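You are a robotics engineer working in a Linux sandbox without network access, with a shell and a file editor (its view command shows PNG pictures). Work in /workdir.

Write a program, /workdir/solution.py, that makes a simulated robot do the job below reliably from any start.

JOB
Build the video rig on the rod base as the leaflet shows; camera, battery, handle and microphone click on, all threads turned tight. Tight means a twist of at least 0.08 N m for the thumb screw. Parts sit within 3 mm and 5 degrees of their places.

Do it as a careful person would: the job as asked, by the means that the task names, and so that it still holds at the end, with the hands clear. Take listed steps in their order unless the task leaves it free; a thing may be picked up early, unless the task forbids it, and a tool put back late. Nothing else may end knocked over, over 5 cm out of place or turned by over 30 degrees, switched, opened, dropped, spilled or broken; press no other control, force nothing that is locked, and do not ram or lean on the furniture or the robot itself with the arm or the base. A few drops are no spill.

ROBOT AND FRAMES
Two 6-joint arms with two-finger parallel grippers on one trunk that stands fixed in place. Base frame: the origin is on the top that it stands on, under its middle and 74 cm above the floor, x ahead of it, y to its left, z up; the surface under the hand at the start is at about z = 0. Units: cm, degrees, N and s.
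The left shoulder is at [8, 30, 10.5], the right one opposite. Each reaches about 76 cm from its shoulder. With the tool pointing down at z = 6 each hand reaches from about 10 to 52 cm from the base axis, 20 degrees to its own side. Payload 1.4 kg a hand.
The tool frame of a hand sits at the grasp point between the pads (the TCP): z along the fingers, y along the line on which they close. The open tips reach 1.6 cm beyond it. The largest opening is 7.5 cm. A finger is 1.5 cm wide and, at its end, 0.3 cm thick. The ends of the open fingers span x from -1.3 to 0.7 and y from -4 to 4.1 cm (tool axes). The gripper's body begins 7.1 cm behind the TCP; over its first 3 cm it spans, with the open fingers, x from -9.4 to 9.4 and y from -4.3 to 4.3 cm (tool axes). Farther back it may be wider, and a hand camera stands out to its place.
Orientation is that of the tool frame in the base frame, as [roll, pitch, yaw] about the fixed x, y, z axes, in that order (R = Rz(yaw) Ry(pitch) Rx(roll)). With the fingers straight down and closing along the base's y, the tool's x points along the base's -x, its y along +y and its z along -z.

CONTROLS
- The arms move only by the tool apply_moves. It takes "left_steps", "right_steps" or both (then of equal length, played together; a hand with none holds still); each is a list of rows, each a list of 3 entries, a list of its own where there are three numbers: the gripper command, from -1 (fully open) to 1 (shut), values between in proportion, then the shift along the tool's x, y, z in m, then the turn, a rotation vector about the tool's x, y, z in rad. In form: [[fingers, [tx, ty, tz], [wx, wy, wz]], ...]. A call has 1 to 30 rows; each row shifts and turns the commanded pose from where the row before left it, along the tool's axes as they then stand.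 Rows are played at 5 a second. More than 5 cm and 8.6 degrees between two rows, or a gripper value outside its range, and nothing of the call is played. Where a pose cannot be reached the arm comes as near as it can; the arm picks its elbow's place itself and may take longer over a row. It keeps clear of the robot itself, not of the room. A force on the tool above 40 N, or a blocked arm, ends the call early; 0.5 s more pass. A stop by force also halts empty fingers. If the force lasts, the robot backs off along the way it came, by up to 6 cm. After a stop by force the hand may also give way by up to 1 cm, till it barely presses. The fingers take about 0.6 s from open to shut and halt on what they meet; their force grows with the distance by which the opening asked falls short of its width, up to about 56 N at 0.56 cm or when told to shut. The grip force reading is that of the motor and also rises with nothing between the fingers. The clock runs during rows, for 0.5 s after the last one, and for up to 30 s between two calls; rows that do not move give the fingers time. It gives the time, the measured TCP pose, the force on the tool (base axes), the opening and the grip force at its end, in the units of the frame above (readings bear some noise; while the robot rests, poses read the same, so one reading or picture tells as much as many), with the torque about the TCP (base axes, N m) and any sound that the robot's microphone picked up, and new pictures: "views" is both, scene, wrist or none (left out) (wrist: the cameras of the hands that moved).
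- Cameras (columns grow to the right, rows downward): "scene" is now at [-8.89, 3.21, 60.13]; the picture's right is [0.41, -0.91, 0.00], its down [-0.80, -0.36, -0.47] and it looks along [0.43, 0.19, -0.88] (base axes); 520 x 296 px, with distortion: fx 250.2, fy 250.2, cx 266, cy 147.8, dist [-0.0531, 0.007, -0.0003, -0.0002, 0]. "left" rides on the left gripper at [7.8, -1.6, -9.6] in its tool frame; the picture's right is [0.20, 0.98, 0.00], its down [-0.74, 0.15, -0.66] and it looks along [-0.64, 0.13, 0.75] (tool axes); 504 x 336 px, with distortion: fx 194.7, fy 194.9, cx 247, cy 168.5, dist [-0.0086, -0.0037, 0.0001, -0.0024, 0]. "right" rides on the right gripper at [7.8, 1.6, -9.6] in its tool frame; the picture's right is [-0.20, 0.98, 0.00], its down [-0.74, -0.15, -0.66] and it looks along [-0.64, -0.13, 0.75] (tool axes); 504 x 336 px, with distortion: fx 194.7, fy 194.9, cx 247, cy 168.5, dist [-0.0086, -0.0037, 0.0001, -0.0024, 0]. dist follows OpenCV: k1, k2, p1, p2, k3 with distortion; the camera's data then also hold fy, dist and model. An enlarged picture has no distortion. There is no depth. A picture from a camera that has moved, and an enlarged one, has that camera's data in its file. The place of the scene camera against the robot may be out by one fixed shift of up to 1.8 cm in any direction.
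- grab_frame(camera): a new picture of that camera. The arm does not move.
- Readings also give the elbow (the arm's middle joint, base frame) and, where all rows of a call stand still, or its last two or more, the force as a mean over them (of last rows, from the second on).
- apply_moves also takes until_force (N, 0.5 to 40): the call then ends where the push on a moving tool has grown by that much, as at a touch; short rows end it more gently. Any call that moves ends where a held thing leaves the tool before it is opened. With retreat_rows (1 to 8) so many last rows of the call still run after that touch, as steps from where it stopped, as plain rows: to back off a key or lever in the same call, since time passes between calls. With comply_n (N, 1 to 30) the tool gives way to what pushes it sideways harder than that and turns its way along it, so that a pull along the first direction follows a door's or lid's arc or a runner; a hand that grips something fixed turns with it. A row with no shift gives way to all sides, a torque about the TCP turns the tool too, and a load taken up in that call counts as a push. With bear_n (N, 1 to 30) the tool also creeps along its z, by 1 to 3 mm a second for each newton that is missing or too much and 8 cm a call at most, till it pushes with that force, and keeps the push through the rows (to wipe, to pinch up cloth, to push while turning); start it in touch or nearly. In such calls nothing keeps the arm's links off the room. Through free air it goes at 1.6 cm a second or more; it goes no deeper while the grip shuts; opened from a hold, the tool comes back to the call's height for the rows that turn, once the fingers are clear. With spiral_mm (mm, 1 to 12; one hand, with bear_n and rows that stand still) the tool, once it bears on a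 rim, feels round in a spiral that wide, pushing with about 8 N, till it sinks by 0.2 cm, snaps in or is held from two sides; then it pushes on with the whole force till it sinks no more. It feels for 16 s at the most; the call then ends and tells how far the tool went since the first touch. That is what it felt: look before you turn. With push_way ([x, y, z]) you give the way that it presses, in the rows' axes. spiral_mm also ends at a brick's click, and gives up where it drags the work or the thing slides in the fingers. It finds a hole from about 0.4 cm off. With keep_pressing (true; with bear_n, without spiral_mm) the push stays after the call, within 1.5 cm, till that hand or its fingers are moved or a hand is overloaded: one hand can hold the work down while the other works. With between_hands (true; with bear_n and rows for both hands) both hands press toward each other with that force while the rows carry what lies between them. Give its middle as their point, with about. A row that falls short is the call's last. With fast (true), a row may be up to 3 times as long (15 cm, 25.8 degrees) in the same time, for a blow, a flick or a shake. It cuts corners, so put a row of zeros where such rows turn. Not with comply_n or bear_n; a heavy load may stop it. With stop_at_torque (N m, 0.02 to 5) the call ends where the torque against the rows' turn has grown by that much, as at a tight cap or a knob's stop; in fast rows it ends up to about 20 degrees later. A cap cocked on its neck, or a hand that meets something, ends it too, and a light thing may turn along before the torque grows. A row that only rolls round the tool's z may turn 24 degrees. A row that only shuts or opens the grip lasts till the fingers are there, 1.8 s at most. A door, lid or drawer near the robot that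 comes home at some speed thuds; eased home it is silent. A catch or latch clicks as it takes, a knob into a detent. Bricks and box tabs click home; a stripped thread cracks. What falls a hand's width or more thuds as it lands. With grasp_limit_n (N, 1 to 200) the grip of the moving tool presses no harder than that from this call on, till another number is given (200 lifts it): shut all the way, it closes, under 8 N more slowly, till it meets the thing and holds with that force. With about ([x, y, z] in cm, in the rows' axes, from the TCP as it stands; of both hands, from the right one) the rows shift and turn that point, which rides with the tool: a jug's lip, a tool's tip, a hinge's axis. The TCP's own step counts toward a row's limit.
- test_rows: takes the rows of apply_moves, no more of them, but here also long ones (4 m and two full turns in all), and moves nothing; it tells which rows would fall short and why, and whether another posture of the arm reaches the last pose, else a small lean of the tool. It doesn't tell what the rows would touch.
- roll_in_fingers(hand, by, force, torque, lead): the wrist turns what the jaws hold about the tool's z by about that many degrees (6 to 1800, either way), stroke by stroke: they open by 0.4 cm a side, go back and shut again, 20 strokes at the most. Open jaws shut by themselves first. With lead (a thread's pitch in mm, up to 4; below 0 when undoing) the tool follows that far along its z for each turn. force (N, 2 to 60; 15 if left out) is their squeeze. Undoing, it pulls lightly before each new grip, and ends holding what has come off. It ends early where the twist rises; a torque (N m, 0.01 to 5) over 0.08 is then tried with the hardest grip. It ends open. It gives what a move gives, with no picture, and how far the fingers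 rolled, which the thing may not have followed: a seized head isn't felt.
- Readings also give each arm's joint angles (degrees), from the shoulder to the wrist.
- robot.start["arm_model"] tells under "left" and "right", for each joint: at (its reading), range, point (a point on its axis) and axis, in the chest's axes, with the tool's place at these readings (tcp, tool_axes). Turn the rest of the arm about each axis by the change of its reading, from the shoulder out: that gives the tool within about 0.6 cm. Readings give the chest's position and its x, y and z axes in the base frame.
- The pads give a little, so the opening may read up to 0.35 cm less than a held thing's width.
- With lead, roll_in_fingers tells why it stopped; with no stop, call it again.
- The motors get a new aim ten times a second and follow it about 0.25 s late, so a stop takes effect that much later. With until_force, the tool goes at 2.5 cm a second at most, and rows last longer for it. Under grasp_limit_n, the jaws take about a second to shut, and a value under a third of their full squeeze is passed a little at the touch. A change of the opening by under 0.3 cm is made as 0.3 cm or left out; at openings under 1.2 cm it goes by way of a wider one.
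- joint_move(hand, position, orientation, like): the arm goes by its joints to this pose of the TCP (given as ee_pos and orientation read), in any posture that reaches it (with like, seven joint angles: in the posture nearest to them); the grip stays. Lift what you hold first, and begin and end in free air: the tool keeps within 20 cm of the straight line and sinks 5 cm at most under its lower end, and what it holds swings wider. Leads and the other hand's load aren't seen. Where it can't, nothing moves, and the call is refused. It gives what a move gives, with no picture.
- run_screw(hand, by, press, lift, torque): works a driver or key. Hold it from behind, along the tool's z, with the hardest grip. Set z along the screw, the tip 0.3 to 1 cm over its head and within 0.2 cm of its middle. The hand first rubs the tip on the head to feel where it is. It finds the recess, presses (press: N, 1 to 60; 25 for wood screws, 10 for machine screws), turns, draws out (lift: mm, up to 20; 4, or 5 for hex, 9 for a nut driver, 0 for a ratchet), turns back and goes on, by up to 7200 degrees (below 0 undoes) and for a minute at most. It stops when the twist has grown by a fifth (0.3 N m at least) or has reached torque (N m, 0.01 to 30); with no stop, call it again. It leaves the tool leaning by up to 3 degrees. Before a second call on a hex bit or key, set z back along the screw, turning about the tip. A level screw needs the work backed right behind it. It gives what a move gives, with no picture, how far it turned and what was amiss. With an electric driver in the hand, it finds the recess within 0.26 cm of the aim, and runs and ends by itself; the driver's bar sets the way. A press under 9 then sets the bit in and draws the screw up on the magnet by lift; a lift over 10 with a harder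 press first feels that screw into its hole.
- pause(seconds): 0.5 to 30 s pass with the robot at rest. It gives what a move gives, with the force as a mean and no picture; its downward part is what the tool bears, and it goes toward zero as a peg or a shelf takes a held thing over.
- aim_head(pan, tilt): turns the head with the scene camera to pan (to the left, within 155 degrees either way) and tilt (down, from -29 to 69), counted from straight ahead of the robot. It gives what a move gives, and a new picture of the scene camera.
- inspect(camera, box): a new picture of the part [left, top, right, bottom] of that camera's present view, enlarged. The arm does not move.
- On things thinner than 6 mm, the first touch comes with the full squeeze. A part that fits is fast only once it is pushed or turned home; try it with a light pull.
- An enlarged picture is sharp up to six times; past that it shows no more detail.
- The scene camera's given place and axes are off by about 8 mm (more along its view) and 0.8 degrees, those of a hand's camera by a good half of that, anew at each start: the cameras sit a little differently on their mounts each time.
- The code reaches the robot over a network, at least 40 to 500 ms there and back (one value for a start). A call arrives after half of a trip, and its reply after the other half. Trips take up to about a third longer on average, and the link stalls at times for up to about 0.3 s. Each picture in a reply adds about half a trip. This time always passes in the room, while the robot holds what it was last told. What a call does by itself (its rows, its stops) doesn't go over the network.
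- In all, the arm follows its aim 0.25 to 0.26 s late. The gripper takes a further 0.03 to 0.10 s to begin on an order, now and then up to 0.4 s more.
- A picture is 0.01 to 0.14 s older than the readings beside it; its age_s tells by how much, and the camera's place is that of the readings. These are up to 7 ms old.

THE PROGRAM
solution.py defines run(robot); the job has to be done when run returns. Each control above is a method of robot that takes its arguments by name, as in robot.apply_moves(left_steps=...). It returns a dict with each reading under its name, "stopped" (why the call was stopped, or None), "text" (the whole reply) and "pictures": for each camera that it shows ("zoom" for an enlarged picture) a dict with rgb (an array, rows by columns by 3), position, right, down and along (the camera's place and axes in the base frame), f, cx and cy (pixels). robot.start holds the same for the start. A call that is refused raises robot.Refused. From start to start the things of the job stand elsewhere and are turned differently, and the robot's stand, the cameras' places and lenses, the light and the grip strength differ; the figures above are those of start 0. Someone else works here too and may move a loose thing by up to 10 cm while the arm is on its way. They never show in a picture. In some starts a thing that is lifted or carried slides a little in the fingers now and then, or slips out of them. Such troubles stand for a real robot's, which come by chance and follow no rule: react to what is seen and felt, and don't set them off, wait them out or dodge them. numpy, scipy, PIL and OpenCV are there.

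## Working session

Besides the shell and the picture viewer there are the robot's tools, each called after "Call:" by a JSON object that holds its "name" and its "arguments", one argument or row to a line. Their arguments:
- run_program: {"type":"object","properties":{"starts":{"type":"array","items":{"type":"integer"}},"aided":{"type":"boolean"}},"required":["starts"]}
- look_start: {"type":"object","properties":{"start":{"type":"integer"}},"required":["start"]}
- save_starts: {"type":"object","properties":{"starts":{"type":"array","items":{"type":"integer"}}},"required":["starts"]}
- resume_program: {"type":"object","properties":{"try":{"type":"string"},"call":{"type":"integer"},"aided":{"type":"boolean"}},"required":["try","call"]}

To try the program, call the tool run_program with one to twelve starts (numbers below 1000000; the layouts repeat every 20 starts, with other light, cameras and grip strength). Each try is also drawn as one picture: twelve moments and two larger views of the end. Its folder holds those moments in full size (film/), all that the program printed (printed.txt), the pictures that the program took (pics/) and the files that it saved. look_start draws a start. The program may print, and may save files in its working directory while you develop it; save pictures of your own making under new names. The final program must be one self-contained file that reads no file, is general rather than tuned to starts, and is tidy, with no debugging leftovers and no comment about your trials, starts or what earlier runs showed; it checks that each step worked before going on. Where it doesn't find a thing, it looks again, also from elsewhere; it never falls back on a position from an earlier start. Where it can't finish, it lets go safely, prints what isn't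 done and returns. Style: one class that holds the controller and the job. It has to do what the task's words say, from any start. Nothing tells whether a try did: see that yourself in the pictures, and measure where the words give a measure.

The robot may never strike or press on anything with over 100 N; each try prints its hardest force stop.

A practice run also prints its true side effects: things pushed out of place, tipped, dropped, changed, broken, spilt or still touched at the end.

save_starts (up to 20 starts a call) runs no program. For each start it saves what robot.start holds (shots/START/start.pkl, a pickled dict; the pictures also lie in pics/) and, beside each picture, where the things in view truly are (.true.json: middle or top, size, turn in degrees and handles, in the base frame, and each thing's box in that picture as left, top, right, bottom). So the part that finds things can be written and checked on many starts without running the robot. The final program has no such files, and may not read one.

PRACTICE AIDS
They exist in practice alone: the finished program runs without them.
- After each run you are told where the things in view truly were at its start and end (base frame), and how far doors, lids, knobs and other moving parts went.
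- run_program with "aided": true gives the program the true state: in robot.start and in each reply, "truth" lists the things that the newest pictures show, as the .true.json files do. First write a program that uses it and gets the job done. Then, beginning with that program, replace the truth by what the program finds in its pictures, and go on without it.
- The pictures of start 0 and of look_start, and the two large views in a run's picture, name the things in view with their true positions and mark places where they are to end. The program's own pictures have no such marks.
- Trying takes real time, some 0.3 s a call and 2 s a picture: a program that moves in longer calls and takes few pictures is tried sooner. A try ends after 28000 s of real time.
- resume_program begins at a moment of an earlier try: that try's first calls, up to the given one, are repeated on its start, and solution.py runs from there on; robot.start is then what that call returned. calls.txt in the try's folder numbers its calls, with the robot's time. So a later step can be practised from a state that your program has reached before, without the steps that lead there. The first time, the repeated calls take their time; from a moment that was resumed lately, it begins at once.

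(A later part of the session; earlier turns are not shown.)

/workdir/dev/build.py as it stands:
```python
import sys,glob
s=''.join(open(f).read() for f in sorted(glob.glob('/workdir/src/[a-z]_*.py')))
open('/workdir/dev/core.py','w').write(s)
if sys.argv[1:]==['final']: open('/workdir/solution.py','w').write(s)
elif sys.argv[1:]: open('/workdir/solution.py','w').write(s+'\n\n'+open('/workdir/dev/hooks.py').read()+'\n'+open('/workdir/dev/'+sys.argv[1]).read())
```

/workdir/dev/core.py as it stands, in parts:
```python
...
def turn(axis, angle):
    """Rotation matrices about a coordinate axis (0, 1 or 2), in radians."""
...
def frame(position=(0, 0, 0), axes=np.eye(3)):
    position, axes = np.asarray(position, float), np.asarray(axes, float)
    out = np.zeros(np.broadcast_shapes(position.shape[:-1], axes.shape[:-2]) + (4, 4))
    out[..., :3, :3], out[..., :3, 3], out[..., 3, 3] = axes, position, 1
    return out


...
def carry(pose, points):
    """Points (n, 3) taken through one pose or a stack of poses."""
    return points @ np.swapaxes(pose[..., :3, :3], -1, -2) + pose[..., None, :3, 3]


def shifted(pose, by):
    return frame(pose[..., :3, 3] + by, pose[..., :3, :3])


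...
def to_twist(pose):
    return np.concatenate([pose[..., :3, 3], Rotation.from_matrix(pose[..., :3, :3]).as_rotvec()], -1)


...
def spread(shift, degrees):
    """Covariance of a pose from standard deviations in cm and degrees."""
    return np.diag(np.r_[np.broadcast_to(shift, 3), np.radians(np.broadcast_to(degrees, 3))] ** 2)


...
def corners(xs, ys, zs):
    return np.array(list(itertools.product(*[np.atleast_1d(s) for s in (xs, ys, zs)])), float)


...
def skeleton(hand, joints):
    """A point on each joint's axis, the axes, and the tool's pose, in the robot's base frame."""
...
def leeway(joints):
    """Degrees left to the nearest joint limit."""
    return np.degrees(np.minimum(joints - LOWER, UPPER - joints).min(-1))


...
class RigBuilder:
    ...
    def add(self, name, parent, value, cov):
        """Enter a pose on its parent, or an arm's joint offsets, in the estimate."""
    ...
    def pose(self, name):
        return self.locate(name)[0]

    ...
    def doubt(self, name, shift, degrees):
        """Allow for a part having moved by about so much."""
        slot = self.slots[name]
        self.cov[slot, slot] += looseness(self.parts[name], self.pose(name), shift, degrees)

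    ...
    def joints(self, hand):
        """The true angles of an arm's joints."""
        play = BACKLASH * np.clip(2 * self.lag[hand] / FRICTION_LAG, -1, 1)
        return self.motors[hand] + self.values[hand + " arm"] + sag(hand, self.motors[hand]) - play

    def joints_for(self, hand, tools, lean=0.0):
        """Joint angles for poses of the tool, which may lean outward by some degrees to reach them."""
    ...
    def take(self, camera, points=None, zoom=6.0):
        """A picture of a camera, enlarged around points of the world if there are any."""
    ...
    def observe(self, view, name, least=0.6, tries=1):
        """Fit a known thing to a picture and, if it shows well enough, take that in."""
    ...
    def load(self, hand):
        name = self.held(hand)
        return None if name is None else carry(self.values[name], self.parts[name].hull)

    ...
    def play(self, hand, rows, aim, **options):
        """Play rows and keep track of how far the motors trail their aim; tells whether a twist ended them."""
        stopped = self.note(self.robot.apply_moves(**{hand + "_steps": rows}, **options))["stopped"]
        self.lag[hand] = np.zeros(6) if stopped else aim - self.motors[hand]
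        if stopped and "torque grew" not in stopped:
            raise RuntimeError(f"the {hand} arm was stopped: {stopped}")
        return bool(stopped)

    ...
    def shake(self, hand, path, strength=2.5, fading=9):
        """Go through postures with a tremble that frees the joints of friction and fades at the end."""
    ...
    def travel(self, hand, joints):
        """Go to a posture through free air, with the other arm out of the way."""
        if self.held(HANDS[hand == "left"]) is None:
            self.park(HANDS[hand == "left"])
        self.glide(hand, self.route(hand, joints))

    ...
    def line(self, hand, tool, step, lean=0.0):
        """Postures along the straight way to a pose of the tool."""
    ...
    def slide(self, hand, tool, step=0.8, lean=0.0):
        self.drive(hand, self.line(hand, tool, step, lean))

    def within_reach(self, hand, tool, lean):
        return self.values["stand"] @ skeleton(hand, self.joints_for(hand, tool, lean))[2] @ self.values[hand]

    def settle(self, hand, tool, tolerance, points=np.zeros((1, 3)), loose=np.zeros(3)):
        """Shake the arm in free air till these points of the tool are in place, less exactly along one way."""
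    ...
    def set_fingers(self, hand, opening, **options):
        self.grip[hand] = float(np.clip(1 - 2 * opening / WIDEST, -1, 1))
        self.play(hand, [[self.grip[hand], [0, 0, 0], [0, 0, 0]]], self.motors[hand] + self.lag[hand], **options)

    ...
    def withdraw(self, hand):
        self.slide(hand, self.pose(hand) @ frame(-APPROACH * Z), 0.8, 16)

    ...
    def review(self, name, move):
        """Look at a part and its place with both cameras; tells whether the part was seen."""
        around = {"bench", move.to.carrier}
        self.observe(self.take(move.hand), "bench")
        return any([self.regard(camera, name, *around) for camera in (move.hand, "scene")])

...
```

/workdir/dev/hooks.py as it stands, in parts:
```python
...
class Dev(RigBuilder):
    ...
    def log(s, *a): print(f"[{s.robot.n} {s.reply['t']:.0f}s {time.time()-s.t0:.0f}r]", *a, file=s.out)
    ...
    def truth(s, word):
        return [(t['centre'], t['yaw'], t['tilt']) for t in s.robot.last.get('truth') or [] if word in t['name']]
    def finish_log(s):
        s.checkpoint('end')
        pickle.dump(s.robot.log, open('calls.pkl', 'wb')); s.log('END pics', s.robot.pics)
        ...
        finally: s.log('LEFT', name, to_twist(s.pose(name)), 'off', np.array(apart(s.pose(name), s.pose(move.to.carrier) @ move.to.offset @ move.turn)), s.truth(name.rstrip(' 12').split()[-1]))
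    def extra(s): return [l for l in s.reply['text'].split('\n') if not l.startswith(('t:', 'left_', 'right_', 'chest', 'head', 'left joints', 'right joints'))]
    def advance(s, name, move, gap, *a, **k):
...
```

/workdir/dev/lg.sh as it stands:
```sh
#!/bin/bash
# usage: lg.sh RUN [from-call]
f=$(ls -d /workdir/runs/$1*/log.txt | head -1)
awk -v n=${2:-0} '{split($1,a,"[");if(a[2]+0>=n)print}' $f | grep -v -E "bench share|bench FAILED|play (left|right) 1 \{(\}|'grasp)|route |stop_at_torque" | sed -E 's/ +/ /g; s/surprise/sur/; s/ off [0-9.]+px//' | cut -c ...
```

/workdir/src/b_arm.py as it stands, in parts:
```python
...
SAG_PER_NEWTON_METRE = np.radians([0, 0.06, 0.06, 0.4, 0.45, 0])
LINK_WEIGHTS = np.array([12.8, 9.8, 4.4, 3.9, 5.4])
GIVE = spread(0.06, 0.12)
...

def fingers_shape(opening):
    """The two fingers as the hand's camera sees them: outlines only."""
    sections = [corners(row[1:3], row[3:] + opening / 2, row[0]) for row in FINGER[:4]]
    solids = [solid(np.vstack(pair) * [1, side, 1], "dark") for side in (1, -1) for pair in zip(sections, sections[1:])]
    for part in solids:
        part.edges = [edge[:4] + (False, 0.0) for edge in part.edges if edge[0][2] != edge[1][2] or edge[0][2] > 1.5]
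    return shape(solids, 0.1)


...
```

View /tmp/ov.png

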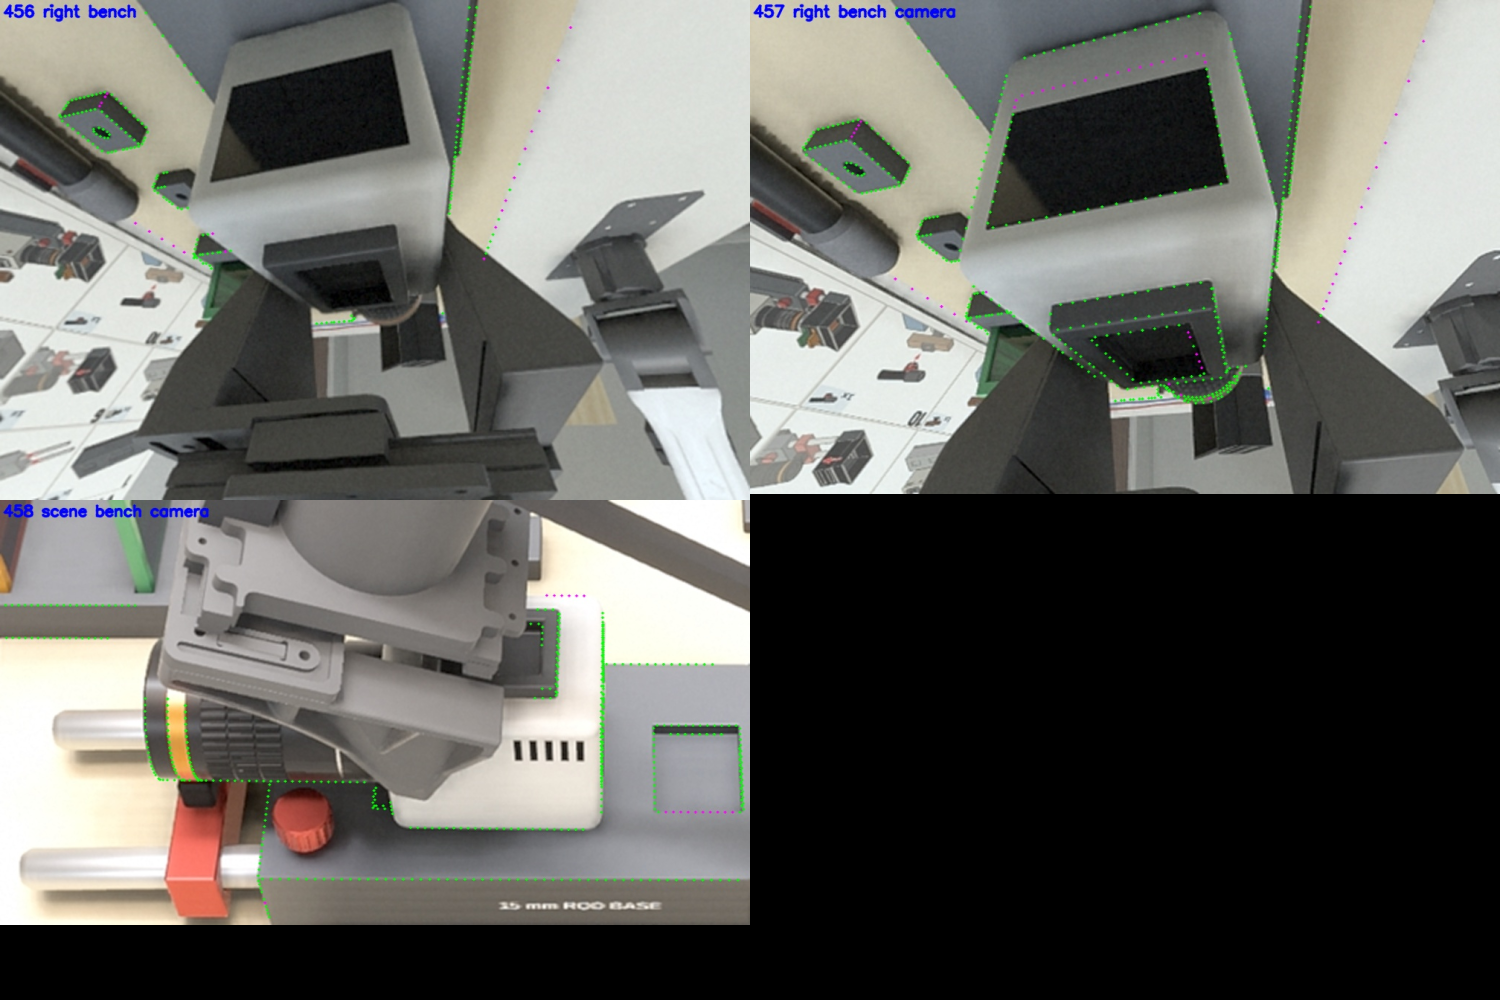

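View /workdir/runs/039_start4/film.png

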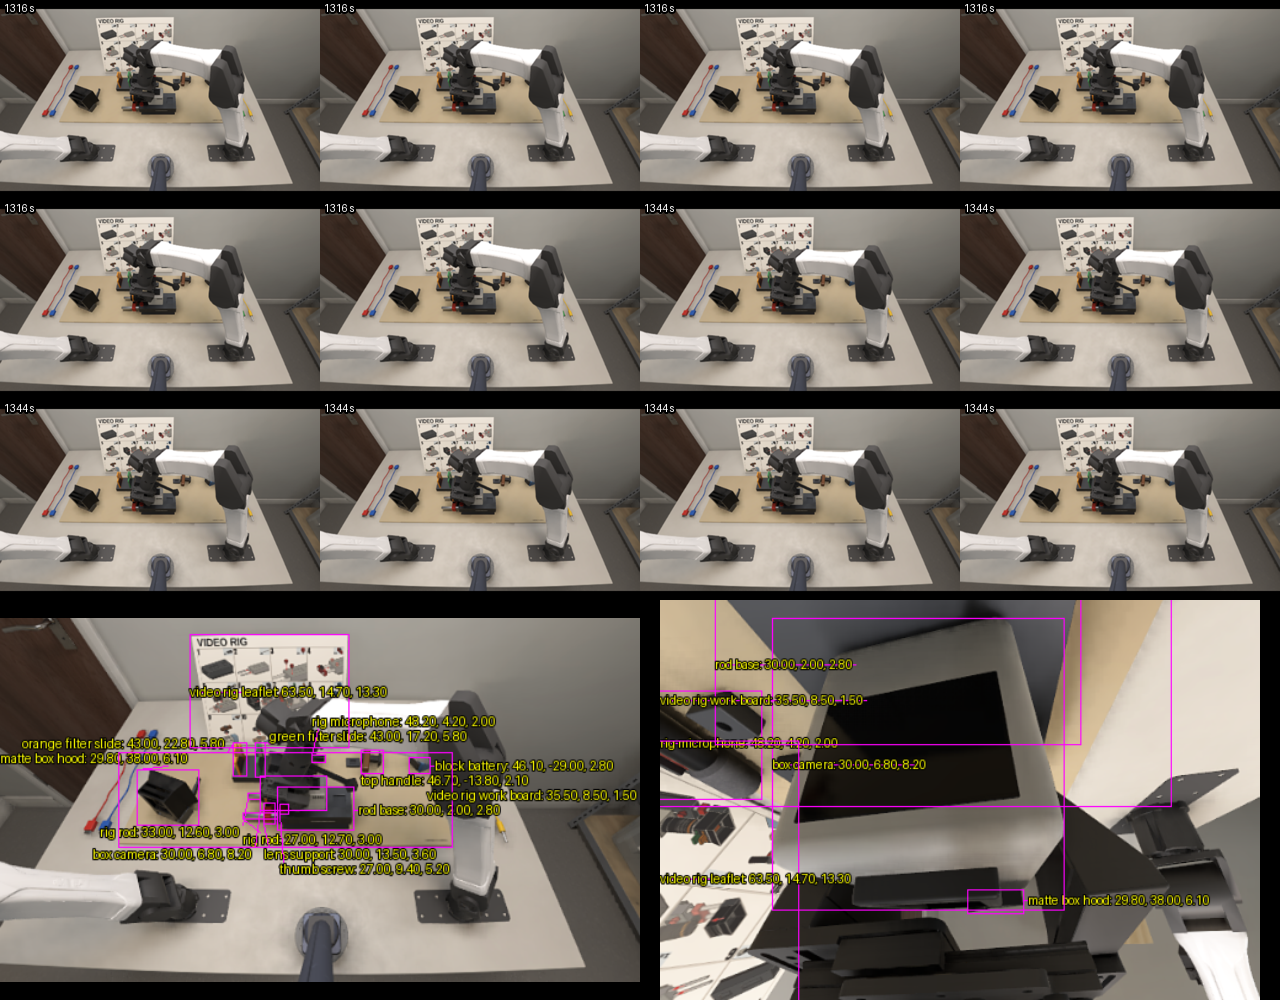

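```bash
cd /workdir; python3 - <<'E'
import pickle
L=pickle.load(open('runs/039_start4/calls.pkl','rb'))
for n,name,k,r in L[-3:]:
    print(n,name,{a:b for a,b in r.items() if a not in('truth','text') and not a.startswith('left')})
    for t in r.get('truth') or []:
        if 'camera' in t['name']: print(t)
L=pickle.load(open('runs/038_start4/calls.pkl','rb'))
for t in L[-1][3]['truth']: print({k:v for k,v in t.items() if k!='box'})
E
```

```text
459 pause {'stopped': None, 't': 1341.6, 'right_ee_pos': [30.1, 5.84, 9.53], 'right_orientation': [-174.1, 21.8, -86.5], 'right_contact_force': [-1.4, -4.5, 23.0], 'right_mean force': [-2.44, -5.23, 23.08], 'right_wrist_torque': [-0.41, 0.76, 0.16], 'right_grip_width': 5.58, 'right_grip_force': 57.4, 'right_joint angles': [56.3, 23.8, 0.0, 82.8, 52.3, 81.8, -34.5], 'right_elbow': [13.0, -19.5, 34.69], 'chest position': [0.01, -0.0, 10.49], 'chest axes': [[1.0, 0.0, 0.0002], [0.0, 1.0, 0.0], [-0.0002, 0.0, 1.0]], 'head pan, tilt': [0.0, 55.0]}
{'name': 'box camera', 'centre': [29.9, 6.8, 8.2], 'size': [15.0, 5.6, 7.8], 'yaw': -91.0, 'tilt': 2, 'foot_top_z': [4.2, 12.2]}
460 apply_moves {'stopped': None, 't': 1343.2, 'right_ee_pos': [30.1, 5.84, 9.58], 'right_orientation': [-174.1, 21.8, -86.5], 'right_contact_force': [-3.7, -6.7, 16.9], 'right_wrist_torque': [-0.24, 0.57, 0.15], 'right_grip_width': 5.58, 'right_grip_force': 57.0, 'right_joint angles': [56.2, 23.8, 0.0, 82.6, 52.5, 81.8, -34.6], 'right_elbow': [13.0, -19.5, 34.69], "right joints allow a turn about the tool's z of": [160.0, -80.0], 'chest position': [0.01, -0.0, 10.49], 'chest axes': [[1.0, 0.0, 0.0002], [0.0, 1.0, 0.0], [-0.0002, 0.0, 1.0]], 'head pan, tilt': [0.0, 55.0]}
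{'name': 'box camera', 'centre': [29.9, 6.8, 8.2], 'size': [15.0, 5.6, 7.8], 'yaw': -91.0, 'tilt': 2, 'foot_top_z': [4.2, 12.2]}
461 apply_moves {'stopped': 'stopped in row 1 (right hand): the force on the tool passed its limit at 68 N (the readings are from after the stop); the commanded pose is now the measured one', 't': 1344.1, 'right_ee_pos': [30.61, 6.48, 7.37], 'right_orientation': [-174.2, 22.0, -86.5], 'right_contact_force': [0.2, 0.9, 2.1], 'right_mean force': [-1.63, -4.14, 14.26], 'right_wrist_torque': [-0.02, 0.17, 0.0], 'right_grip_width': 6.98, 'right_grip_force': 0.0, 'right_joint angles': [56.1, 26.0, 0.0, 84.5, 48.3, 81.6, -34.7], 'right_elbow': [13.6, -18.69, 34.21], "right joints allow a turn about the tool's z of": [160.0, -80.0], 'chest position': [0.01, -0.0, 10.49], 'chest axes': [[1.0, 0.0, 0.0], [0.0, 1.0, 0.0], [0.0, 0.0, 1.0]], 'head pan, tilt': [0.0, 55.0], 'stops so far': '1, the hardest at 68 N', 'stopped in row 1 (right hand)': 'the force on the tool passed its limit at 68 N (the readings are from after the stop); the commanded pose is now the measured one'}
{'name': 'box camera', 'centre': [30.0, 6.8, 8.2], 'size': [15.0, 5.6, 7.8], 'yaw': -90.0, 'tilt': 0, 'foot_top_z': [4.3, 12.2]}
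{'name': 'rig rod', 'centre': [33.0, 12.5, 3.0], 'size': [14.0, 1.5, 1.5], 'yaw': -90.0, 'tilt': 1, 'foot_top_z': [2.1, 3.8]}
{'name': 'rig rod', 'centre': [27.0, 12.7, 2.9], 'size': [14.0, 1.5, 1.5], 'yaw': -89.0, 'tilt': 36, 'foot_top_z': [1.8, 4.1]}
{'name': 'lens support', 'centre': [29.9, 13.4, 3.6], 'size': [1.8, 8.6, 4.0], 'yaw': -90.0, 'tilt': 1, 'foot_top_z': [1.6, 5.6]}
{'name': 'matte box hood', 'centre': [29.8, 38.0, 6.1], 'size': [6.4, 10.8, 10.6], 'yaw': 159.0, 'tilt': 0, 'foot_top_z': [0.8, 11.4]}
{'name': 'orange filter slide', 'centre': [43.0, 22.8, 5.8], 'size': [0.6, 7.0, 9.4], 'yaw': -90.0, 'tilt': 0, 'foot_top_z': [1.1, 10.5]}
{'name': 'green filter slide', 'centre': [43.0, 17.2, 5.8], 'size': [0.6, 7.0, 9.4], 'yaw': -90.0, 'tilt': 0, 'foot_top_z': [1.1, 10.5]}
{'name': 'thumb screw', 'centre': [27.0, 9.4, 5.2], 'size': [1.9, 1.9, 2.8], 'yaw': -131.0, 'tilt': 0, 'foot_top_z': [3.8, 6.6]}
{'name': 'thumb screw', 'centre': [33.0, 9.4, 5.2], 'size': [1.9, 1.9, 2.8], 'yaw': 85.0, 'tilt': 0, 'foot_top_z': [3.8, 6.6]}
{'name': 'box camera', 'centre': [29.9, 6.7, 8.2], 'size': [15.0, 5.6, 7.8], 'yaw': -91.0, 'tilt': 2, 'foot_top_z': [4.2, 12.2]}
{'name': 'block battery', 'centre': [46.1, -29.0, 2.8], 'size': [4.0, 5.2, 7.6], 'yaw': 173.0, 'tilt': 90, 'foot_top_z': [0.8, 4.8]}
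{'name': 'top handle', 'centre': [46.7, -13.8, 2.1], 'size': [9.6, 2.6, 6.0], 'yaw': 172.0, 'tilt': 91, 'foot_top_z': [0.7, 3.4]}
{'name': 'rig microphone', 'centre': [48.2, 4.2, 2.0], 'size': [9.2, 2.7, 4.4], 'yaw': -98.0, 'tilt': 82, 'foot_top_z': [0.4, 3.7]}
{'name': 'rod base', 'centre': [30.0, 2.0, 2.8], 'size': [18.0, 11.6, 4.0], 'yaw': -90.0, 'tilt': 0, 'foot_top_z': [0.8, 4.8]}
{'name': 'video rig work board', 'centre': [35.5, 8.5, 1.5], 'size': [84.0, 31.0, 3.0], 'yaw': -90.0, 'tilt': 0, 'foot_top_z': [0.0, 3.0]}
{'name': 'video rig leaflet', 'centre': [63.5, 14.7, 13.3], 'size': [42.0, 19.3, 26.5], 'yaw': -90.0, 'tilt': 0, 'foot_top_z': [0.0, 26.5]}
{'name': 'white plug', 'centre': [25.0, -38.0, 0.6], 'size': [1.7, 1.1, 4.7], 'yaw': -90.0, 'tilt': 90, 'foot_top_z': [0.0, 1.1]}
```

```bash
cd /workdir; cat > dev/x3.py <<'E'
def run(robot):
    j=Dev(robot,'/workdir/runs/039_start4/ck/461.pkl');m,name=j.move,j.name;h=m.hand
    def show(tag): j.log(tag,'cam',j.pose(name)[:3,3],np.degrees(to_twist(j.pose(name))[3:]),'F',j.reply[h+'_contact_force'],j.reply[h+'_ee_pos'],j.truth('camera'))
    try:
        j.add(name,'bench',frame((0,.8,4.9)),spread(.15,2))
        j.slide(h,j.pose(h)@frame(-7*Z),0.5);j.review(name,m);show('free');j.review(name,m);show('free')
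        tools=frame((13,1,2.75),turn(2,np.radians([0,90,180,270]))@turn(1,np.pi))
        q=j.joints_for(h,tools);j.set_fingers(h,3.6)
        room=j.room(h,q,3.6);j.log(room,leeway(q))
        k=np.argmax(np.where(leeway(q)>5,room,-9))
        j.travel(h,j.joints_for(h,shifted(tools[k],4*Z)));j.observe(j.take(h),'bench');j.settle(h,tools[k],0.1);j.set_fingers(h,0)
        q0=j.joints(h);data=[]
        amp=np.radians([1.2,1.2,1.5,4,3,2.5])
        for i in range(6):
            for s in (.5,1,-.5,-1,0):
                lag=np.eye(6)[i]*amp*s
                rows,aim=j.rows(h,np.array([q0]*2),np.array([lag]*2));rows+=3*[[1.0,[0,0,0],[0,0,0]]]
                j.play(h,rows,aim)
                data.append((j.motors[h].copy(),aim.copy(),j.reply[h+'_mean force'] if h+'_mean force' in j.reply else j.reply[h+'_contact_force'],j.reply[h+'_wrist_torque']))
        pickle.dump(data,open('stiff.pkl','wb'))
        j.set_fingers(h,3.6);j.withdraw(h)
    finally: j.finish_log()
E
python3 dev/build.py x3.py
```

```text
(no output)
```

Call:
{"name": "resume_program", "arguments": {
  "try": "039_start4",
  "call": 461,
  "aided": true
}}

```text
start 4: the program crashed; ended at 1360 s after 10 calls; force stops 1, the hardest at 68 N; side effects: rig camera is still touched; picture: runs/040_start4/film.png
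truly, at the start (base frame, cm): rig rod middle [30.8, 23.0, 1.5], turned -28.0 degrees; rig rod middle [45.2, 46.9, 1.5], turned -52.0 degrees; lens support middle [32.6, 50.3, 2.8], turned -83.0 degrees; matte box hood middle [29.8, 38.0, 6.1], turned 159.0 degrees; orange filter slide middle [43.0, 22.8, 5.8], turned -90.0 degrees; green filter slide middle [43.0, 17.2, 5.8], turned -90.0 degrees; thumb screw middle [41.5, -3.2, 1.8], turned -156.0 degrees; thumb screw middle [45.6, 27.6, 1.8], turned -127.0 degrees; box camera middle [22.2, -22.0, 3.6], turned 15.0 degrees; block battery middle [46.1, -29.0, 2.8], turned 169.0 degrees; top handle middle [46.7, -13.8, 2.1], turned 172.0 degrees; rig microphone middle [48.2, 4.2, 2.0], turned -97.0 degrees; white lead middle [42.0, -38.0, 0.3]; green lead middle [42.0, -41.5, 0.3]; yellow lead middle [42.0, -45.0, 0.3]; white plug middle [25.0, -38.0, 0.6], turned -90.0 degrees
truly, at the end (base frame, cm): rig rod middle [33.0, 12.6, 3.0], turned -90.0 degrees; rig rod middle [27.0, 12.7, 3.0], turned -90.0 degrees; lens support middle [30.0, 13.5, 3.6], turned -90.0 degrees; matte box hood middle [29.8, 38.0, 6.1], turned 159.0 degrees; orange filter slide middle [43.0, 22.8, 5.8], turned -90.0 degrees; green filter slide middle [43.0, 17.2, 5.8], turned -90.0 degrees; thumb screw middle [27.0, 9.4, 5.2], turned -131.0 degrees; thumb screw middle [33.0, 9.4, 5.2], turned 85.0 degrees; box camera middle [37.0, 5.1, 8.0], turned -152.0 degrees; top handle middle [46.7, -13.8, 2.1], turned 172.0 degrees; rig microphone middle [48.2, 4.2, 2.0], turned -98.0 degrees; rod base middle [30.0, 2.0, 2.8], turned -90.0 degrees; video rig work board middle [35.5, 8.5, 1.5], turned -90.0 degrees; video rig leaflet middle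 [63.5, 14.7, 13.3], turned -90.0 degrees; white lead middle [42.0, -38.0, 0.3]
Traceback (most recent call last):
  File "solution.py", line 1910, in run
    j.travel(h,j.joints_for(h,shifted(tools[k],4*Z)));j.observe(j.take(h),'bench');j.settle(h,tools[k],0.1);j.set_fingers(h,0)
                                                                                   ~~~~~~~~^^^^^^^^^^^^^^^^
  File "solution.py", line 1888, in settle
    n = s.robot.n; RigBuilder.settle(s, hand, tool, tolerance, points, *a); e = carry(s.pose(hand), points) - carry(tool, points)
                   ~~~~~~~~~~~~~~~~~^^^^^^^^^^^^^^^^^^^^^^^^^^^^^^^^^^^^^^
  File "solution.py", line 1334, in settle
    self.slide(hand, tool)
    ~~~~~~~~~~^^^^^^^^^^^^
  File "solution.py", line 1326, in slide
    self.drive(hand, self.line(hand, tool, step, lean))
                     ~~~~~~~~~^^^^^^^^^^^^^^^^^^^^^^^^
  File "solution.py", line 1322, in line
    raise RuntimeError(f"out of the {hand} arm's reach")
RuntimeError: out of the right arm's reach
```

```bash
cd /workdir; dev/lg.sh 040 0 200 | head -30; cd dev; cat > t20.py <<'E'
from core import *
import pickle
np.set_printoptions(suppress=True,linewidth=170,precision=2)
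D=pickle.load(open('/workdir/runs/040_start4/stiff.pkl','rb'))
L=[];T=[]
for q,aim,F,M in D:
    p,a,tool=skeleton('right',q)
    tau=-(np.cross(a,tool[:3,3]-p)@np.array(F)/100+a@np.array(M))
    L.append(np.degrees(aim-q));T.append(tau);print(L[-1],tau,F,M)
L=np.array(L);T=np.array(T)
for i in range(6):
    c=np.polyfit(L[:,i],T[:,i],1);print(i,c,np.std(np.polyval(c,L[:,i])-T[:,i]).round(2))
E
python3 t20.py
```

```text
[462 1352s 12r] play right 22 {} lag [-0.18 -0.62 -0.31 0.33 -0.62 -0.03] F [0.1, 0.4, -1.0] w 6.98 ['stops so far: 1, the hardest at 68 N']
[464 1352s 13r] see right:camera share 0.95 n 370 sur 0.4 moved 0.09cm 0.3deg colour 0.68
[465 1352s 14r] see scene:camera share 1.02 n 340 sur 1.3 moved 0.04cm 0.1deg colour 0.80
[465 1352s 14r] free cam [0. 0.88 4.98] [-0.21 0.18 0.11] F [0.1, 0.4, -1.0] [30.63, 3.6, 13.51] [([30.0, 6.8, 8.2], -90.0, 1)]
[467 1352s 16r] see right:camera share 0.95 n 372 sur 0.3 moved 0.01cm 0.0deg colour 0.72
[468 1352s 16r] see scene:camera share 1.02 n 340 sur 0.6 moved 0.01cm 0.0deg colour 0.79
[468 1352s 17r] free cam [0.01 0.88 4.97] [-0.21 0.13 0.12] F [0.1, 0.4, -1.0] [30.63, 3.6, 13.51] [([30.0, 6.8, 8.2], -90.0, 1)]
[469 1356s 18r] [-1.21 -0.44 -0.55 0.33] [-10.8 -10.92 -21.43 -14.88]
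[470 1360s 27r] play right 24 {} lag [ -2.72 17.84 -15.15 7.99 8.03 9.5 ] F [-4.7, -1.8, 16.8] w 5.54 ['right hand out of reach, approached as far as the arm can: row 20 (row 20: joint 4 at its end (1
[471 1360s 28r] CHECKPOINT end
[471 1360s 28r] END pics 7Traceback (most recent call last):
  File "/workdir/dev/t20.py", line 4, in <module>
    D=pickle.load(open('/workdir/runs/040_start4/stiff.pkl','rb'))
                  ~~~~^^^^^^^^^^^^^^^^^^^^^^^^^^^^^^^^^^^^^^^^^^^
FileNotFoundError: [Errno 2] No such file or directory: '/workdir/runs/040_start4/stiff.pkl'
```

```bash
cd /workdir; cat > dev/x3.py <<'E'
def run(robot):
    j=Dev(robot,'/workdir/runs/040_start4/ck/468.pkl');m,name=j.move,j.name;h=m.hand
    try:
        j.slide(h,shifted(j.pose(h),3*Z),0.5,20)
        j.placed['camera']=name
        h='left'
        tools=frame((13,1,2.85),turn(2,np.radians([0,90,180,270]))@turn(1,np.pi))
        tools=j.within_reach(h,tools,20)
        q=j.joints_for(h,tools);j.set_fingers(h,3.6)
        room=j.room(h,q,3.6,other_arm=False);j.log(room,leeway(q))
        k=np.argmax(np.where(leeway(q)>0,room,-9))
        j.travel(h,j.joints_for(h,tools[k]@frame(-4*Z),16));j.observe(j.take(h),'bench');j.slide(h,tools[k],0.6,16);j.set_fingers(h,0)
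        q0=j.joints(h);data=[]
        amp=np.radians([1.2,1.2,1.5,4,3,2.5])
        for i in range(6):
            for s in (.5,1,-.5,-1,0):
                lag=np.eye(6)[i]*amp*s
                if i==3: lag=-np.abs(lag)*(1 if s>0 else .7)
                rows,aim=j.rows(h,np.array([q0]*2),np.array([lag]*2));rows+=3*[[1.0,[0,0,0],[0,0,0]]]
                j.play(h,rows,aim)
                data.append((j.motors[h].copy(),aim.copy(),j.reply.get(h+'_mean force',j.reply[h+'_contact_force']),j.reply[h+'_wrist_torque']))
                pickle.dump(data,open('stiff.pkl','wb'))
        j.set_fingers(h,3.6);j.withdraw(h)
    finally: j.finish_log()
E
python3 dev/build.py x3.py; ls runs/040_start4/ck; sed -i "s/040_start4/041_start4/; s/'right'/'left'/" dev/t20.py
```

```text
461.pkl
468.pkl
469.pkl
471.pkl
```

Call:
{"name": "resume_program", "arguments": {
  "try": "040_start4",
  "call": 468,
  "aided": true
}}

```text
start 4: the program ran to its end; ended at 1443 s after 41 calls; force stops 1, the hardest at 68 N; side effects: rig camera is still touched; picture: runs/041_start4/film.png
truly, at the start (base frame, cm): rig rod middle [30.8, 23.0, 1.5], turned -28.0 degrees; rig rod middle [45.2, 46.9, 1.5], turned -52.0 degrees; lens support middle [32.6, 50.3, 2.8], turned -83.0 degrees; matte box hood middle [29.8, 38.0, 6.1], turned 159.0 degrees; orange filter slide middle [43.0, 22.8, 5.8], turned -90.0 degrees; green filter slide middle [43.0, 17.2, 5.8], turned -90.0 degrees; thumb screw middle [41.5, -3.2, 1.8], turned -156.0 degrees; thumb screw middle [45.6, 27.6, 1.8], turned -127.0 degrees; box camera middle [22.2, -22.0, 3.6], turned 15.0 degrees; block battery middle [46.1, -29.0, 2.8], turned 169.0 degrees; top handle middle [46.7, -13.8, 2.1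], turned 172.0 degrees; rig microphone middle [48.2, 4.2, 2.0], turned -97.0 degrees; white lead middle [42.0, -38.0, 0.3]; green lead middle [42.0, -41.5, 0.3]; yellow lead middle [42.0, -45.0, 0.3]; white plug middle [25.0, -38.0, 0.6], turned -90.0 degrees
truly, at the end (base frame, cm): rig rod middle [33.0, 12.6, 3.0], turned -90.0 degrees; rig rod middle [27.0, 12.7, 3.0], turned -90.0 degrees; lens support middle [30.0, 13.5, 3.6], turned -90.0 degrees; matte box hood middle [29.8, 38.0, 6.1], turned 159.0 degrees; orange filter slide middle [43.0, 22.8, 5.8], turned -90.0 degrees; green filter slide middle [43.0, 17.2, 5.8], turned -90.0 degrees; thumb screw middle [27.0, 9.4, 5.2], turned -131.0 degrees; thumb screw middle [33.0, 9.4, 5.2], turned 85.0 degrees; box camera middle [-14.9, -74.0, 6.0], turned 62.0 degrees; block battery middle [46.1, -29.0, 2.8], turned 153.0 degrees; top handle middle [46.7, -13.8, 2.1], turned 172.0 degrees; rig microphone middle [48.2, 4.2, 2.0], turned -98.0 degrees; video rig work board middle [35.5, 8.5, 1.5], turned -90.0 degrees; rod base middle [30.0, 2.0, 2.8], turned -90.0 degrees; video rig leaflet middle [63.5, 14.7, 13.3], turned -90.0 degrees; white lead middle [42.0, -38.0, 0.3]
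```

```bash
cd /workdir; dev/lg.sh 041 0 200 | head -8; cd dev; python3 t20.py
```

```text
[469 1360s 10r] play right 11 {} lag [-0.35 -0.82 -1.89 -0.5 -0.24 -0.08] F [0.0, -1.2, -7.1] w 5.54 ['stops so far: 1, the hardest at 68 N']
[470 1361s 12r] [ 0.08 0.43 -0.55 0.43] [ 1.15 -7.92 -27.95 4.48]
[471 1369s 24r] play right 28 {} lag [ 1.05 0.16 -4.28 -1.63 3.34 -0.72] F [2.8, -1.0, -2.8] w 5.54 ['stops so far: 1, the hardest at 68 N']
[472 1375s 30r] play right 28 {} lag [-0.84 -0.66 -9.58 3.36 4.33 -3.85] F [0.1, -0.3, -5.0] w 5.54 ['stops so far: 1, the hardest at 68 N']
[473 1381s 37r] play left 27 {} lag [ 0.42 0.83 -0.64 0.27 -0.11 0.56] F [-2.6, -2.9, -1.5] w 3.59 ['stops so far: 1, the hardest at 68 N']
[474 1387s 43r] play left 26 {} lag [-0.12 0.89 -1.25 0.52 -0.24 0.29] F [1.6, -1.0, 1.4] w 3.59 ['stops so far: 1, the hardest at 68 N']
[476 1390s 47r] play left 12 {} lag [-0.09 0.79 -1.03 0.58 0.06 -0.2 ] F [0.0, -1.1, -0.3] w 3.59 ['stops so far: 1, the hardest at 68 N']
[478 1393s 54r] play left 5 {} lag [ 0.57 0.11 -0.11 0.09 -0.04 0.02] F [-1.7, 0.0, 0.1] w 2.38 ['stops so far: 1, the hardest at 68 N']
[ 0.57  0.11 -0.11  0.09 -0.04  0.02] [ 0.43 -0.13 -0.12 -0.01 -0.01 -0.02] [-0.99, -0.27, -0.47] [0.04, -0.18, -0.07]
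[ 1.09  0.1  -0.2   0.14 -0.04 -0.01] [ 1.39  0.37  0.34  0.2  -0.08 -0.05] [-1.2, -2.61, 0.62] [0.25, -0.26, -0.11]
[-0.5   0.05 -0.06 -0.02 -0.03  0.01] [-1.07 -0.61 -0.89 -0.6   0.09  0.02] [-1.47, 4.05, -1.32] [-0.33, -0.04, -0.03]
[-1.06  0.13 -0.15  0.08 -0.    0.05] [-1.62 -0.03 -0.01 -0.04  0.06 -0.06] [2.43, 2.47, 0.13] [-0.33, 0.41, 0.06]
[ 0.15  0.04 -0.07  0.04 -0.    0.03] [-0.11  0.34  0.5   0.29 -0.   -0.03] [1.96, -1.28, 0.92] [0.09, 0.23, 0.06]
[ 0.14  0.33  0.49 -0.41  0.14  0.02] [-0.06  0.75  0.27 -0.11  0.02  0.02] [-0.82, 0.8, 1.42] [-0.17, -0.14, -0.02]
[ 0.09  0.68  0.87 -0.66  0.15 -0.03] [ 0.06  1.08  0.15 -0.36  0.09  0.04] [-2.79, 2.05, 1.86] [-0.29, -0.45, -0.08]
[ 0.17 -1.03  0.8  -0.64  0.18  0.05] [ 0.02 -0.85 -0.94 -0.41 -0.03  0.03] [-3.05, 2.4, -2.31] [-0.23, -0.38, -0.1]
[ 0.16 -1.5   0.68 -0.52  0.14 -0.01] [ 0.13 -0.76  0.11  0.57 -0.02 -0.05] [2.55, -2.34, -1.64] [0.25, 0.2, 0.06]
[ 0.17 -0.37  0.65 -0.56  0.18  0.  ] [-0.21 -0.13 -0.69 -0.54  0.07  0.06] [-3.53, 3.34, -0.81] [-0.34, -0.48, -0.09]
[ 0.25 -0.37  1.35 -0.53  0.22  0.04] [-0.15  0.46  0.31  0.04  0.06 -0.06] [0.73, -0.04, 1.1] [0.0, 0.08, -0.03]
[ 0.17 -0.31  1.99 -0.53  0.24  0.01] [-0.02  0.97  0.36 -0.05  0.04  0.01] [-1.4, 1.18, 1.54] [-0.29, -0.33, -0.05]
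[ 0.18 -0.55  0.26 -0.76  0.27  0.02] [-0.09 -1.02 -1.57 -1.02 -0.04  0.12] [-5.71, 4.68, -2.57] [-0.37, -0.54, -0.13]
[ 0.27 -1.27  0.78 -1.63  0.49  0.06] [-0.22 -1.42 -1.74 -0.96  0.1   0.14] [-5.59, 4.9, -3.55] [-0.28, -0.65, -0.11]
[ 0.25 -0.94  1.62 -1.19  0.48  0.14] [-0.07  0.83  1.1   0.71  0.15 -0.16] [3.79, -2.53, 1.82] [0.2, 0.23, 0.0]
[ 0.25 -1.03  1.81 -3.28  0.48  0.04] [ 0.01  0.37 -0.07 -0.2   0.05 -0.01] [-1.83, 1.54, 0.38] [-0.22, -0.32, -0.09]
[ 0.16 -0.38  0.68 -4.31  0.38  0.14] [ 0.07  0.49  0.06 -0.43  0.09 -0.02] [-0.08, -0.05, 1.96] [0.26, 0.25, -0.03]
[ 0.26 -0.49  0.83 -1.87  0.43  0.14] [-0.14 -0.3  -0.69 -0.57  0.01 -0.  ] [-2.51, 2.48, -0.65] [-0.17, -0.18, -0.11]
[ 0.26 -0.62  1.13 -3.47  0.47  0.14] [ 0.03 -0.05 -0.67 -1.09  0.01  0.08] [-1.52, 0.99, 1.58] [0.38, 0.47, 0.01]
[ 0.25 -0.46  0.78 -0.59  0.47  0.13] [ 0.08  0.75  1.28  0.87  0.06 -0.12] [4.89, -3.96, 1.94] [0.34, 0.45, 0.09]
[ 0.25 -0.57  0.98 -0.72  1.77  0.14] [-0.    0.47  0.54  0.24  0.24 -0.04] [1.81, -1.38, 1.28] [0.3, 0.08, 0.03]
[ 0.23 -0.71  1.24 -1.02  3.15  0.12] [-0.18  0.32 -0.79 -0.9   0.6   0.04] [-5.43, 4.95, 0.03] [-0.13, -1.01, -0.21]
[ 0.17 -0.66  1.17 -0.84 -0.85  0.11] [-0.13  0.1  -0.12 -0.23 -0.03  0.02] [-0.59, 0.78, 0.37] [-0.07, 0.04, 0.0]
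[ 0.17 -0.66  1.12 -0.84 -2.28  0.11] [ 0.1   0.07  0.01 -0.06 -0.32 -0.01] [-0.15, -0.14, 0.27] [-0.2, 0.22, -0.01]
[ 0.27 -0.47  0.85 -0.59  0.47  0.11] [ 0.02  0.66  1.02  0.59  0.01 -0.13] [4.18, -3.21, 1.99] [0.31, 0.52, 0.06]
[ 0.18 -0.53  0.95 -0.67  0.44  1.27] [0.05 0.3  0.24 0.14 0.09 0.14] [-0.11, -0.42, 0.41] [0.04, -0.18, 0.13]
[ 0.16 -0.53  0.93 -0.7   0.39  2.44] [ 0.11  0.22 -0.4  -0.45  0.1   0.39] [-3.87, 1.91, -0.02] [-0.14, -0.6, 0.21]
[ 0.16 -0.6   1.06 -0.85  0.35 -1.06] [ 0.16  0.33 -0.52 -0.61  0.11 -0.11] [-4.34, 3.49, 0.06] [-0.37, -0.63, -0.3]
[ 0.25 -0.43  0.76 -0.54  0.47 -2.22] [ 0.02  0.68  1.19  0.77  0.09 -0.57] [5.52, -3.15, 2.0] [0.28, 0.62, -0.32]
[ 0.16 -0.47  0.73 -0.53  0.47  0.15] [ 0.09  0.37  0.21  0.06  0.1  -0.04] [-0.24, 0.06, 0.57] [-0.01, -0.17, -0.05]
0 [ 1.34 -0.28] 0.14
1 [0.58 0.41] 0.53
2 [ 0.2  -0.21] 0.72
3 [0.19 0.04] 0.49
4 [0.16 0.01] 0.05
5 [ 0.18 -0.03] 0.08
```

```bash
cd /workdir
python3 - <<'E'
import re
p='src/b_arm.py';s=open(p).read()
s=s.replace("LINK_WEIGHTS =","YIELD_PER_NEWTON_METRE = 1 / np.array([80, 80, 80, 10, 10, 10]) + SAG_PER_NEWTON_METRE\nLINK_WEIGHTS =")
s=s.replace('''def fingers_shape(''','''def lags_for(hand, joints, point, force):
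    """How far beyond a posture the motors must aim to push with a force at a point of the tool."""
    points, directions, tool = skeleton(hand, joints)
    levers = carry(tool, point[None]) - points
    return np.cross(directions, levers) @ force / 100 * YIELD_PER_NEWTON_METRE


def fingers_shape(''')
open(p,'w').write(s)
E
cat > dev/x3.py <<'E'
def run(robot):
    j=Dev(robot,'/workdir/runs/039_start4/ck/461.pkl');m,name=j.move,j.name;h=m.hand
    def show(tag): j.log(tag,'cam',j.pose(name)[:3,3],np.degrees(to_twist(j.pose(name))[3:]),'F',j.reply[h+'_contact_force'],j.pose(h)[:3,3],j.truth('camera'))
    try:
        j.add(name,'bench',frame((0,.8,4.9)),spread(.15,2))
        j.slide(h,j.pose(h)@frame(-10*Z),0.5,20);j.review(name,m);show('free')
        j.set_fingers(h,0)
        tip=np.array([.17,0,1.6]);spot=np.array([0,2.0,11.55])
        yaw,lean,side=np.radians(corners(np.arange(-180,180,15),np.arange(-40,41,5),np.arange(-20,21,10))).T
        tools=frame(axes=turn(2,yaw)@turn(1,np.pi-lean)@turn(0,side));tools[:,:3,3]=spot-tools[:,:3,:3]@tip
        q=j.joints_for(h,tools);lags=lags_for(h,q,tip,-32*Z)
        ok=(leeway(q)>1)&(leeway(q+lags)>0)&(leeway(j.joints_for(h,shifted(tools,2*Z)))>0)
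        cost=np.where(ok,np.degrees(np.abs(lags).max(1))+20*(1+tools[:,2,2]),np.inf);k=cost.argmin()
        j.log(np.degrees(q[k]),np.degrees(lags[k]),tools[k,:3,:3])
        j.travel(h,j.joints_for(h,shifted(tools[k],2*Z)));j.review(name,m);j.settle(h,shifted(tools[k],1*Z),.1)
        j.shake(h,j.line(h,shifted(tools[k],-.3*Z),.3),1.4,5);show('touch')
        q0=j.joints(h);f0=0
        for f in (6,10,14,18,22,26,30,0):
            L=np.linspace(f0,f,4 if f else 8)[1:,None]*lags_for(h,q0,tip,-Z);f0=f
            rows,aim=j.rows(h,np.array([q0]*len(L)),L);j.play(h,rows+3*[[1.0,[0,0,0],[0,0,0]]],aim)
            j.log('f',f,'moved',np.degrees(j.joints(h)-q0),'lag',np.degrees(j.lag[h]),j.reply.get(h+'_mean force'),j.extra());show('')
        j.slide(h,shifted(j.pose(h),3*Z),.6,16);j.doubt(name,.1,1);j.review(name,m);show('end')
    finally: j.finish_log()
E
python3 dev/build.py x3.py; sed -i "s/'left joints', 'right joints'/'left joints', 'right joints', 'stops so far'/" dev/hooks.py; python3 dev/build.py x3.py
```

```text
(no output)
```

Call:
{"name": "resume_program", "arguments": {
  "try": "039_start4",
  "call": 461,
  "aided": true
}}

```text
start 4: the program ran to its end; ended at 1392 s after 26 calls; force stops 1, the hardest at 68 N; side effects: none; picture: runs/042_start4/film.png
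truly, at the start (base frame, cm): rig rod middle [30.8, 23.0, 1.5], turned -28.0 degrees; rig rod middle [45.2, 46.9, 1.5], turned -52.0 degrees; lens support middle [32.6, 50.3, 2.8], turned -83.0 degrees; matte box hood middle [29.8, 38.0, 6.1], turned 159.0 degrees; orange filter slide middle [43.0, 22.8, 5.8], turned -90.0 degrees; green filter slide middle [43.0, 17.2, 5.8], turned -90.0 degrees; thumb screw middle [41.5, -3.2, 1.8], turned -156.0 degrees; thumb screw middle [45.6, 27.6, 1.8], turned -127.0 degrees; box camera middle [22.2, -22.0, 3.6], turned 15.0 degrees; block battery middle [46.1, -29.0, 2.8], turned 169.0 degrees; top handle middle [46.7, -13.8, 2.1], turned 172.0 degrees; rig microphone middle [48.2, 4.2, 2.0], turned -97.0 degrees; white lead middle [42.0, -38.0, 0.3]; green lead middle [42.0, -41.5, 0.3]; yellow lead middle [42.0, -45.0, 0.3]; white plug middle [25.0, -38.0, 0.6], turned -90.0 degrees
truly, at the end (base frame, cm): rig rod middle [33.0, 12.6, 3.0], turned -90.0 degrees; rig rod middle [27.0, 12.7, 3.0], turned -90.0 degrees; lens support middle [30.0, 13.5, 3.6], turned -90.0 degrees; matte box hood middle [29.8, 38.0, 6.1], turned 159.0 degrees; orange filter slide middle [43.0, 22.8, 5.8], turned -90.0 degrees; green filter slide middle [43.0, 17.2, 5.8], turned -90.0 degrees; thumb screw middle [27.0, 9.4, 5.2], turned -131.0 degrees; thumb screw middle [33.0, 9.4, 5.2], turned 85.0 degrees; box camera middle [30.0, 6.7, 8.1], turned -90.0 degrees; block battery middle [46.1, -29.0, 2.8], turned 160.0 degrees; top handle middle [46.7, -13.8, 2.1], turned 172.0 degrees; rig microphone middle [48.2, 4.2, 2.0], turned -98.0 degrees; rod base middle [30.0, 2.0, 2.8], turned -90.0 degrees; video rig work board middle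 [35.5, 8.5, 1.5], turned -90.0 degrees; video rig leaflet middle [63.5, 14.7, 13.3], turned -90.0 degrees; white plug middle [25.0, -38.0, 0.6], turned -90.0 degrees
```

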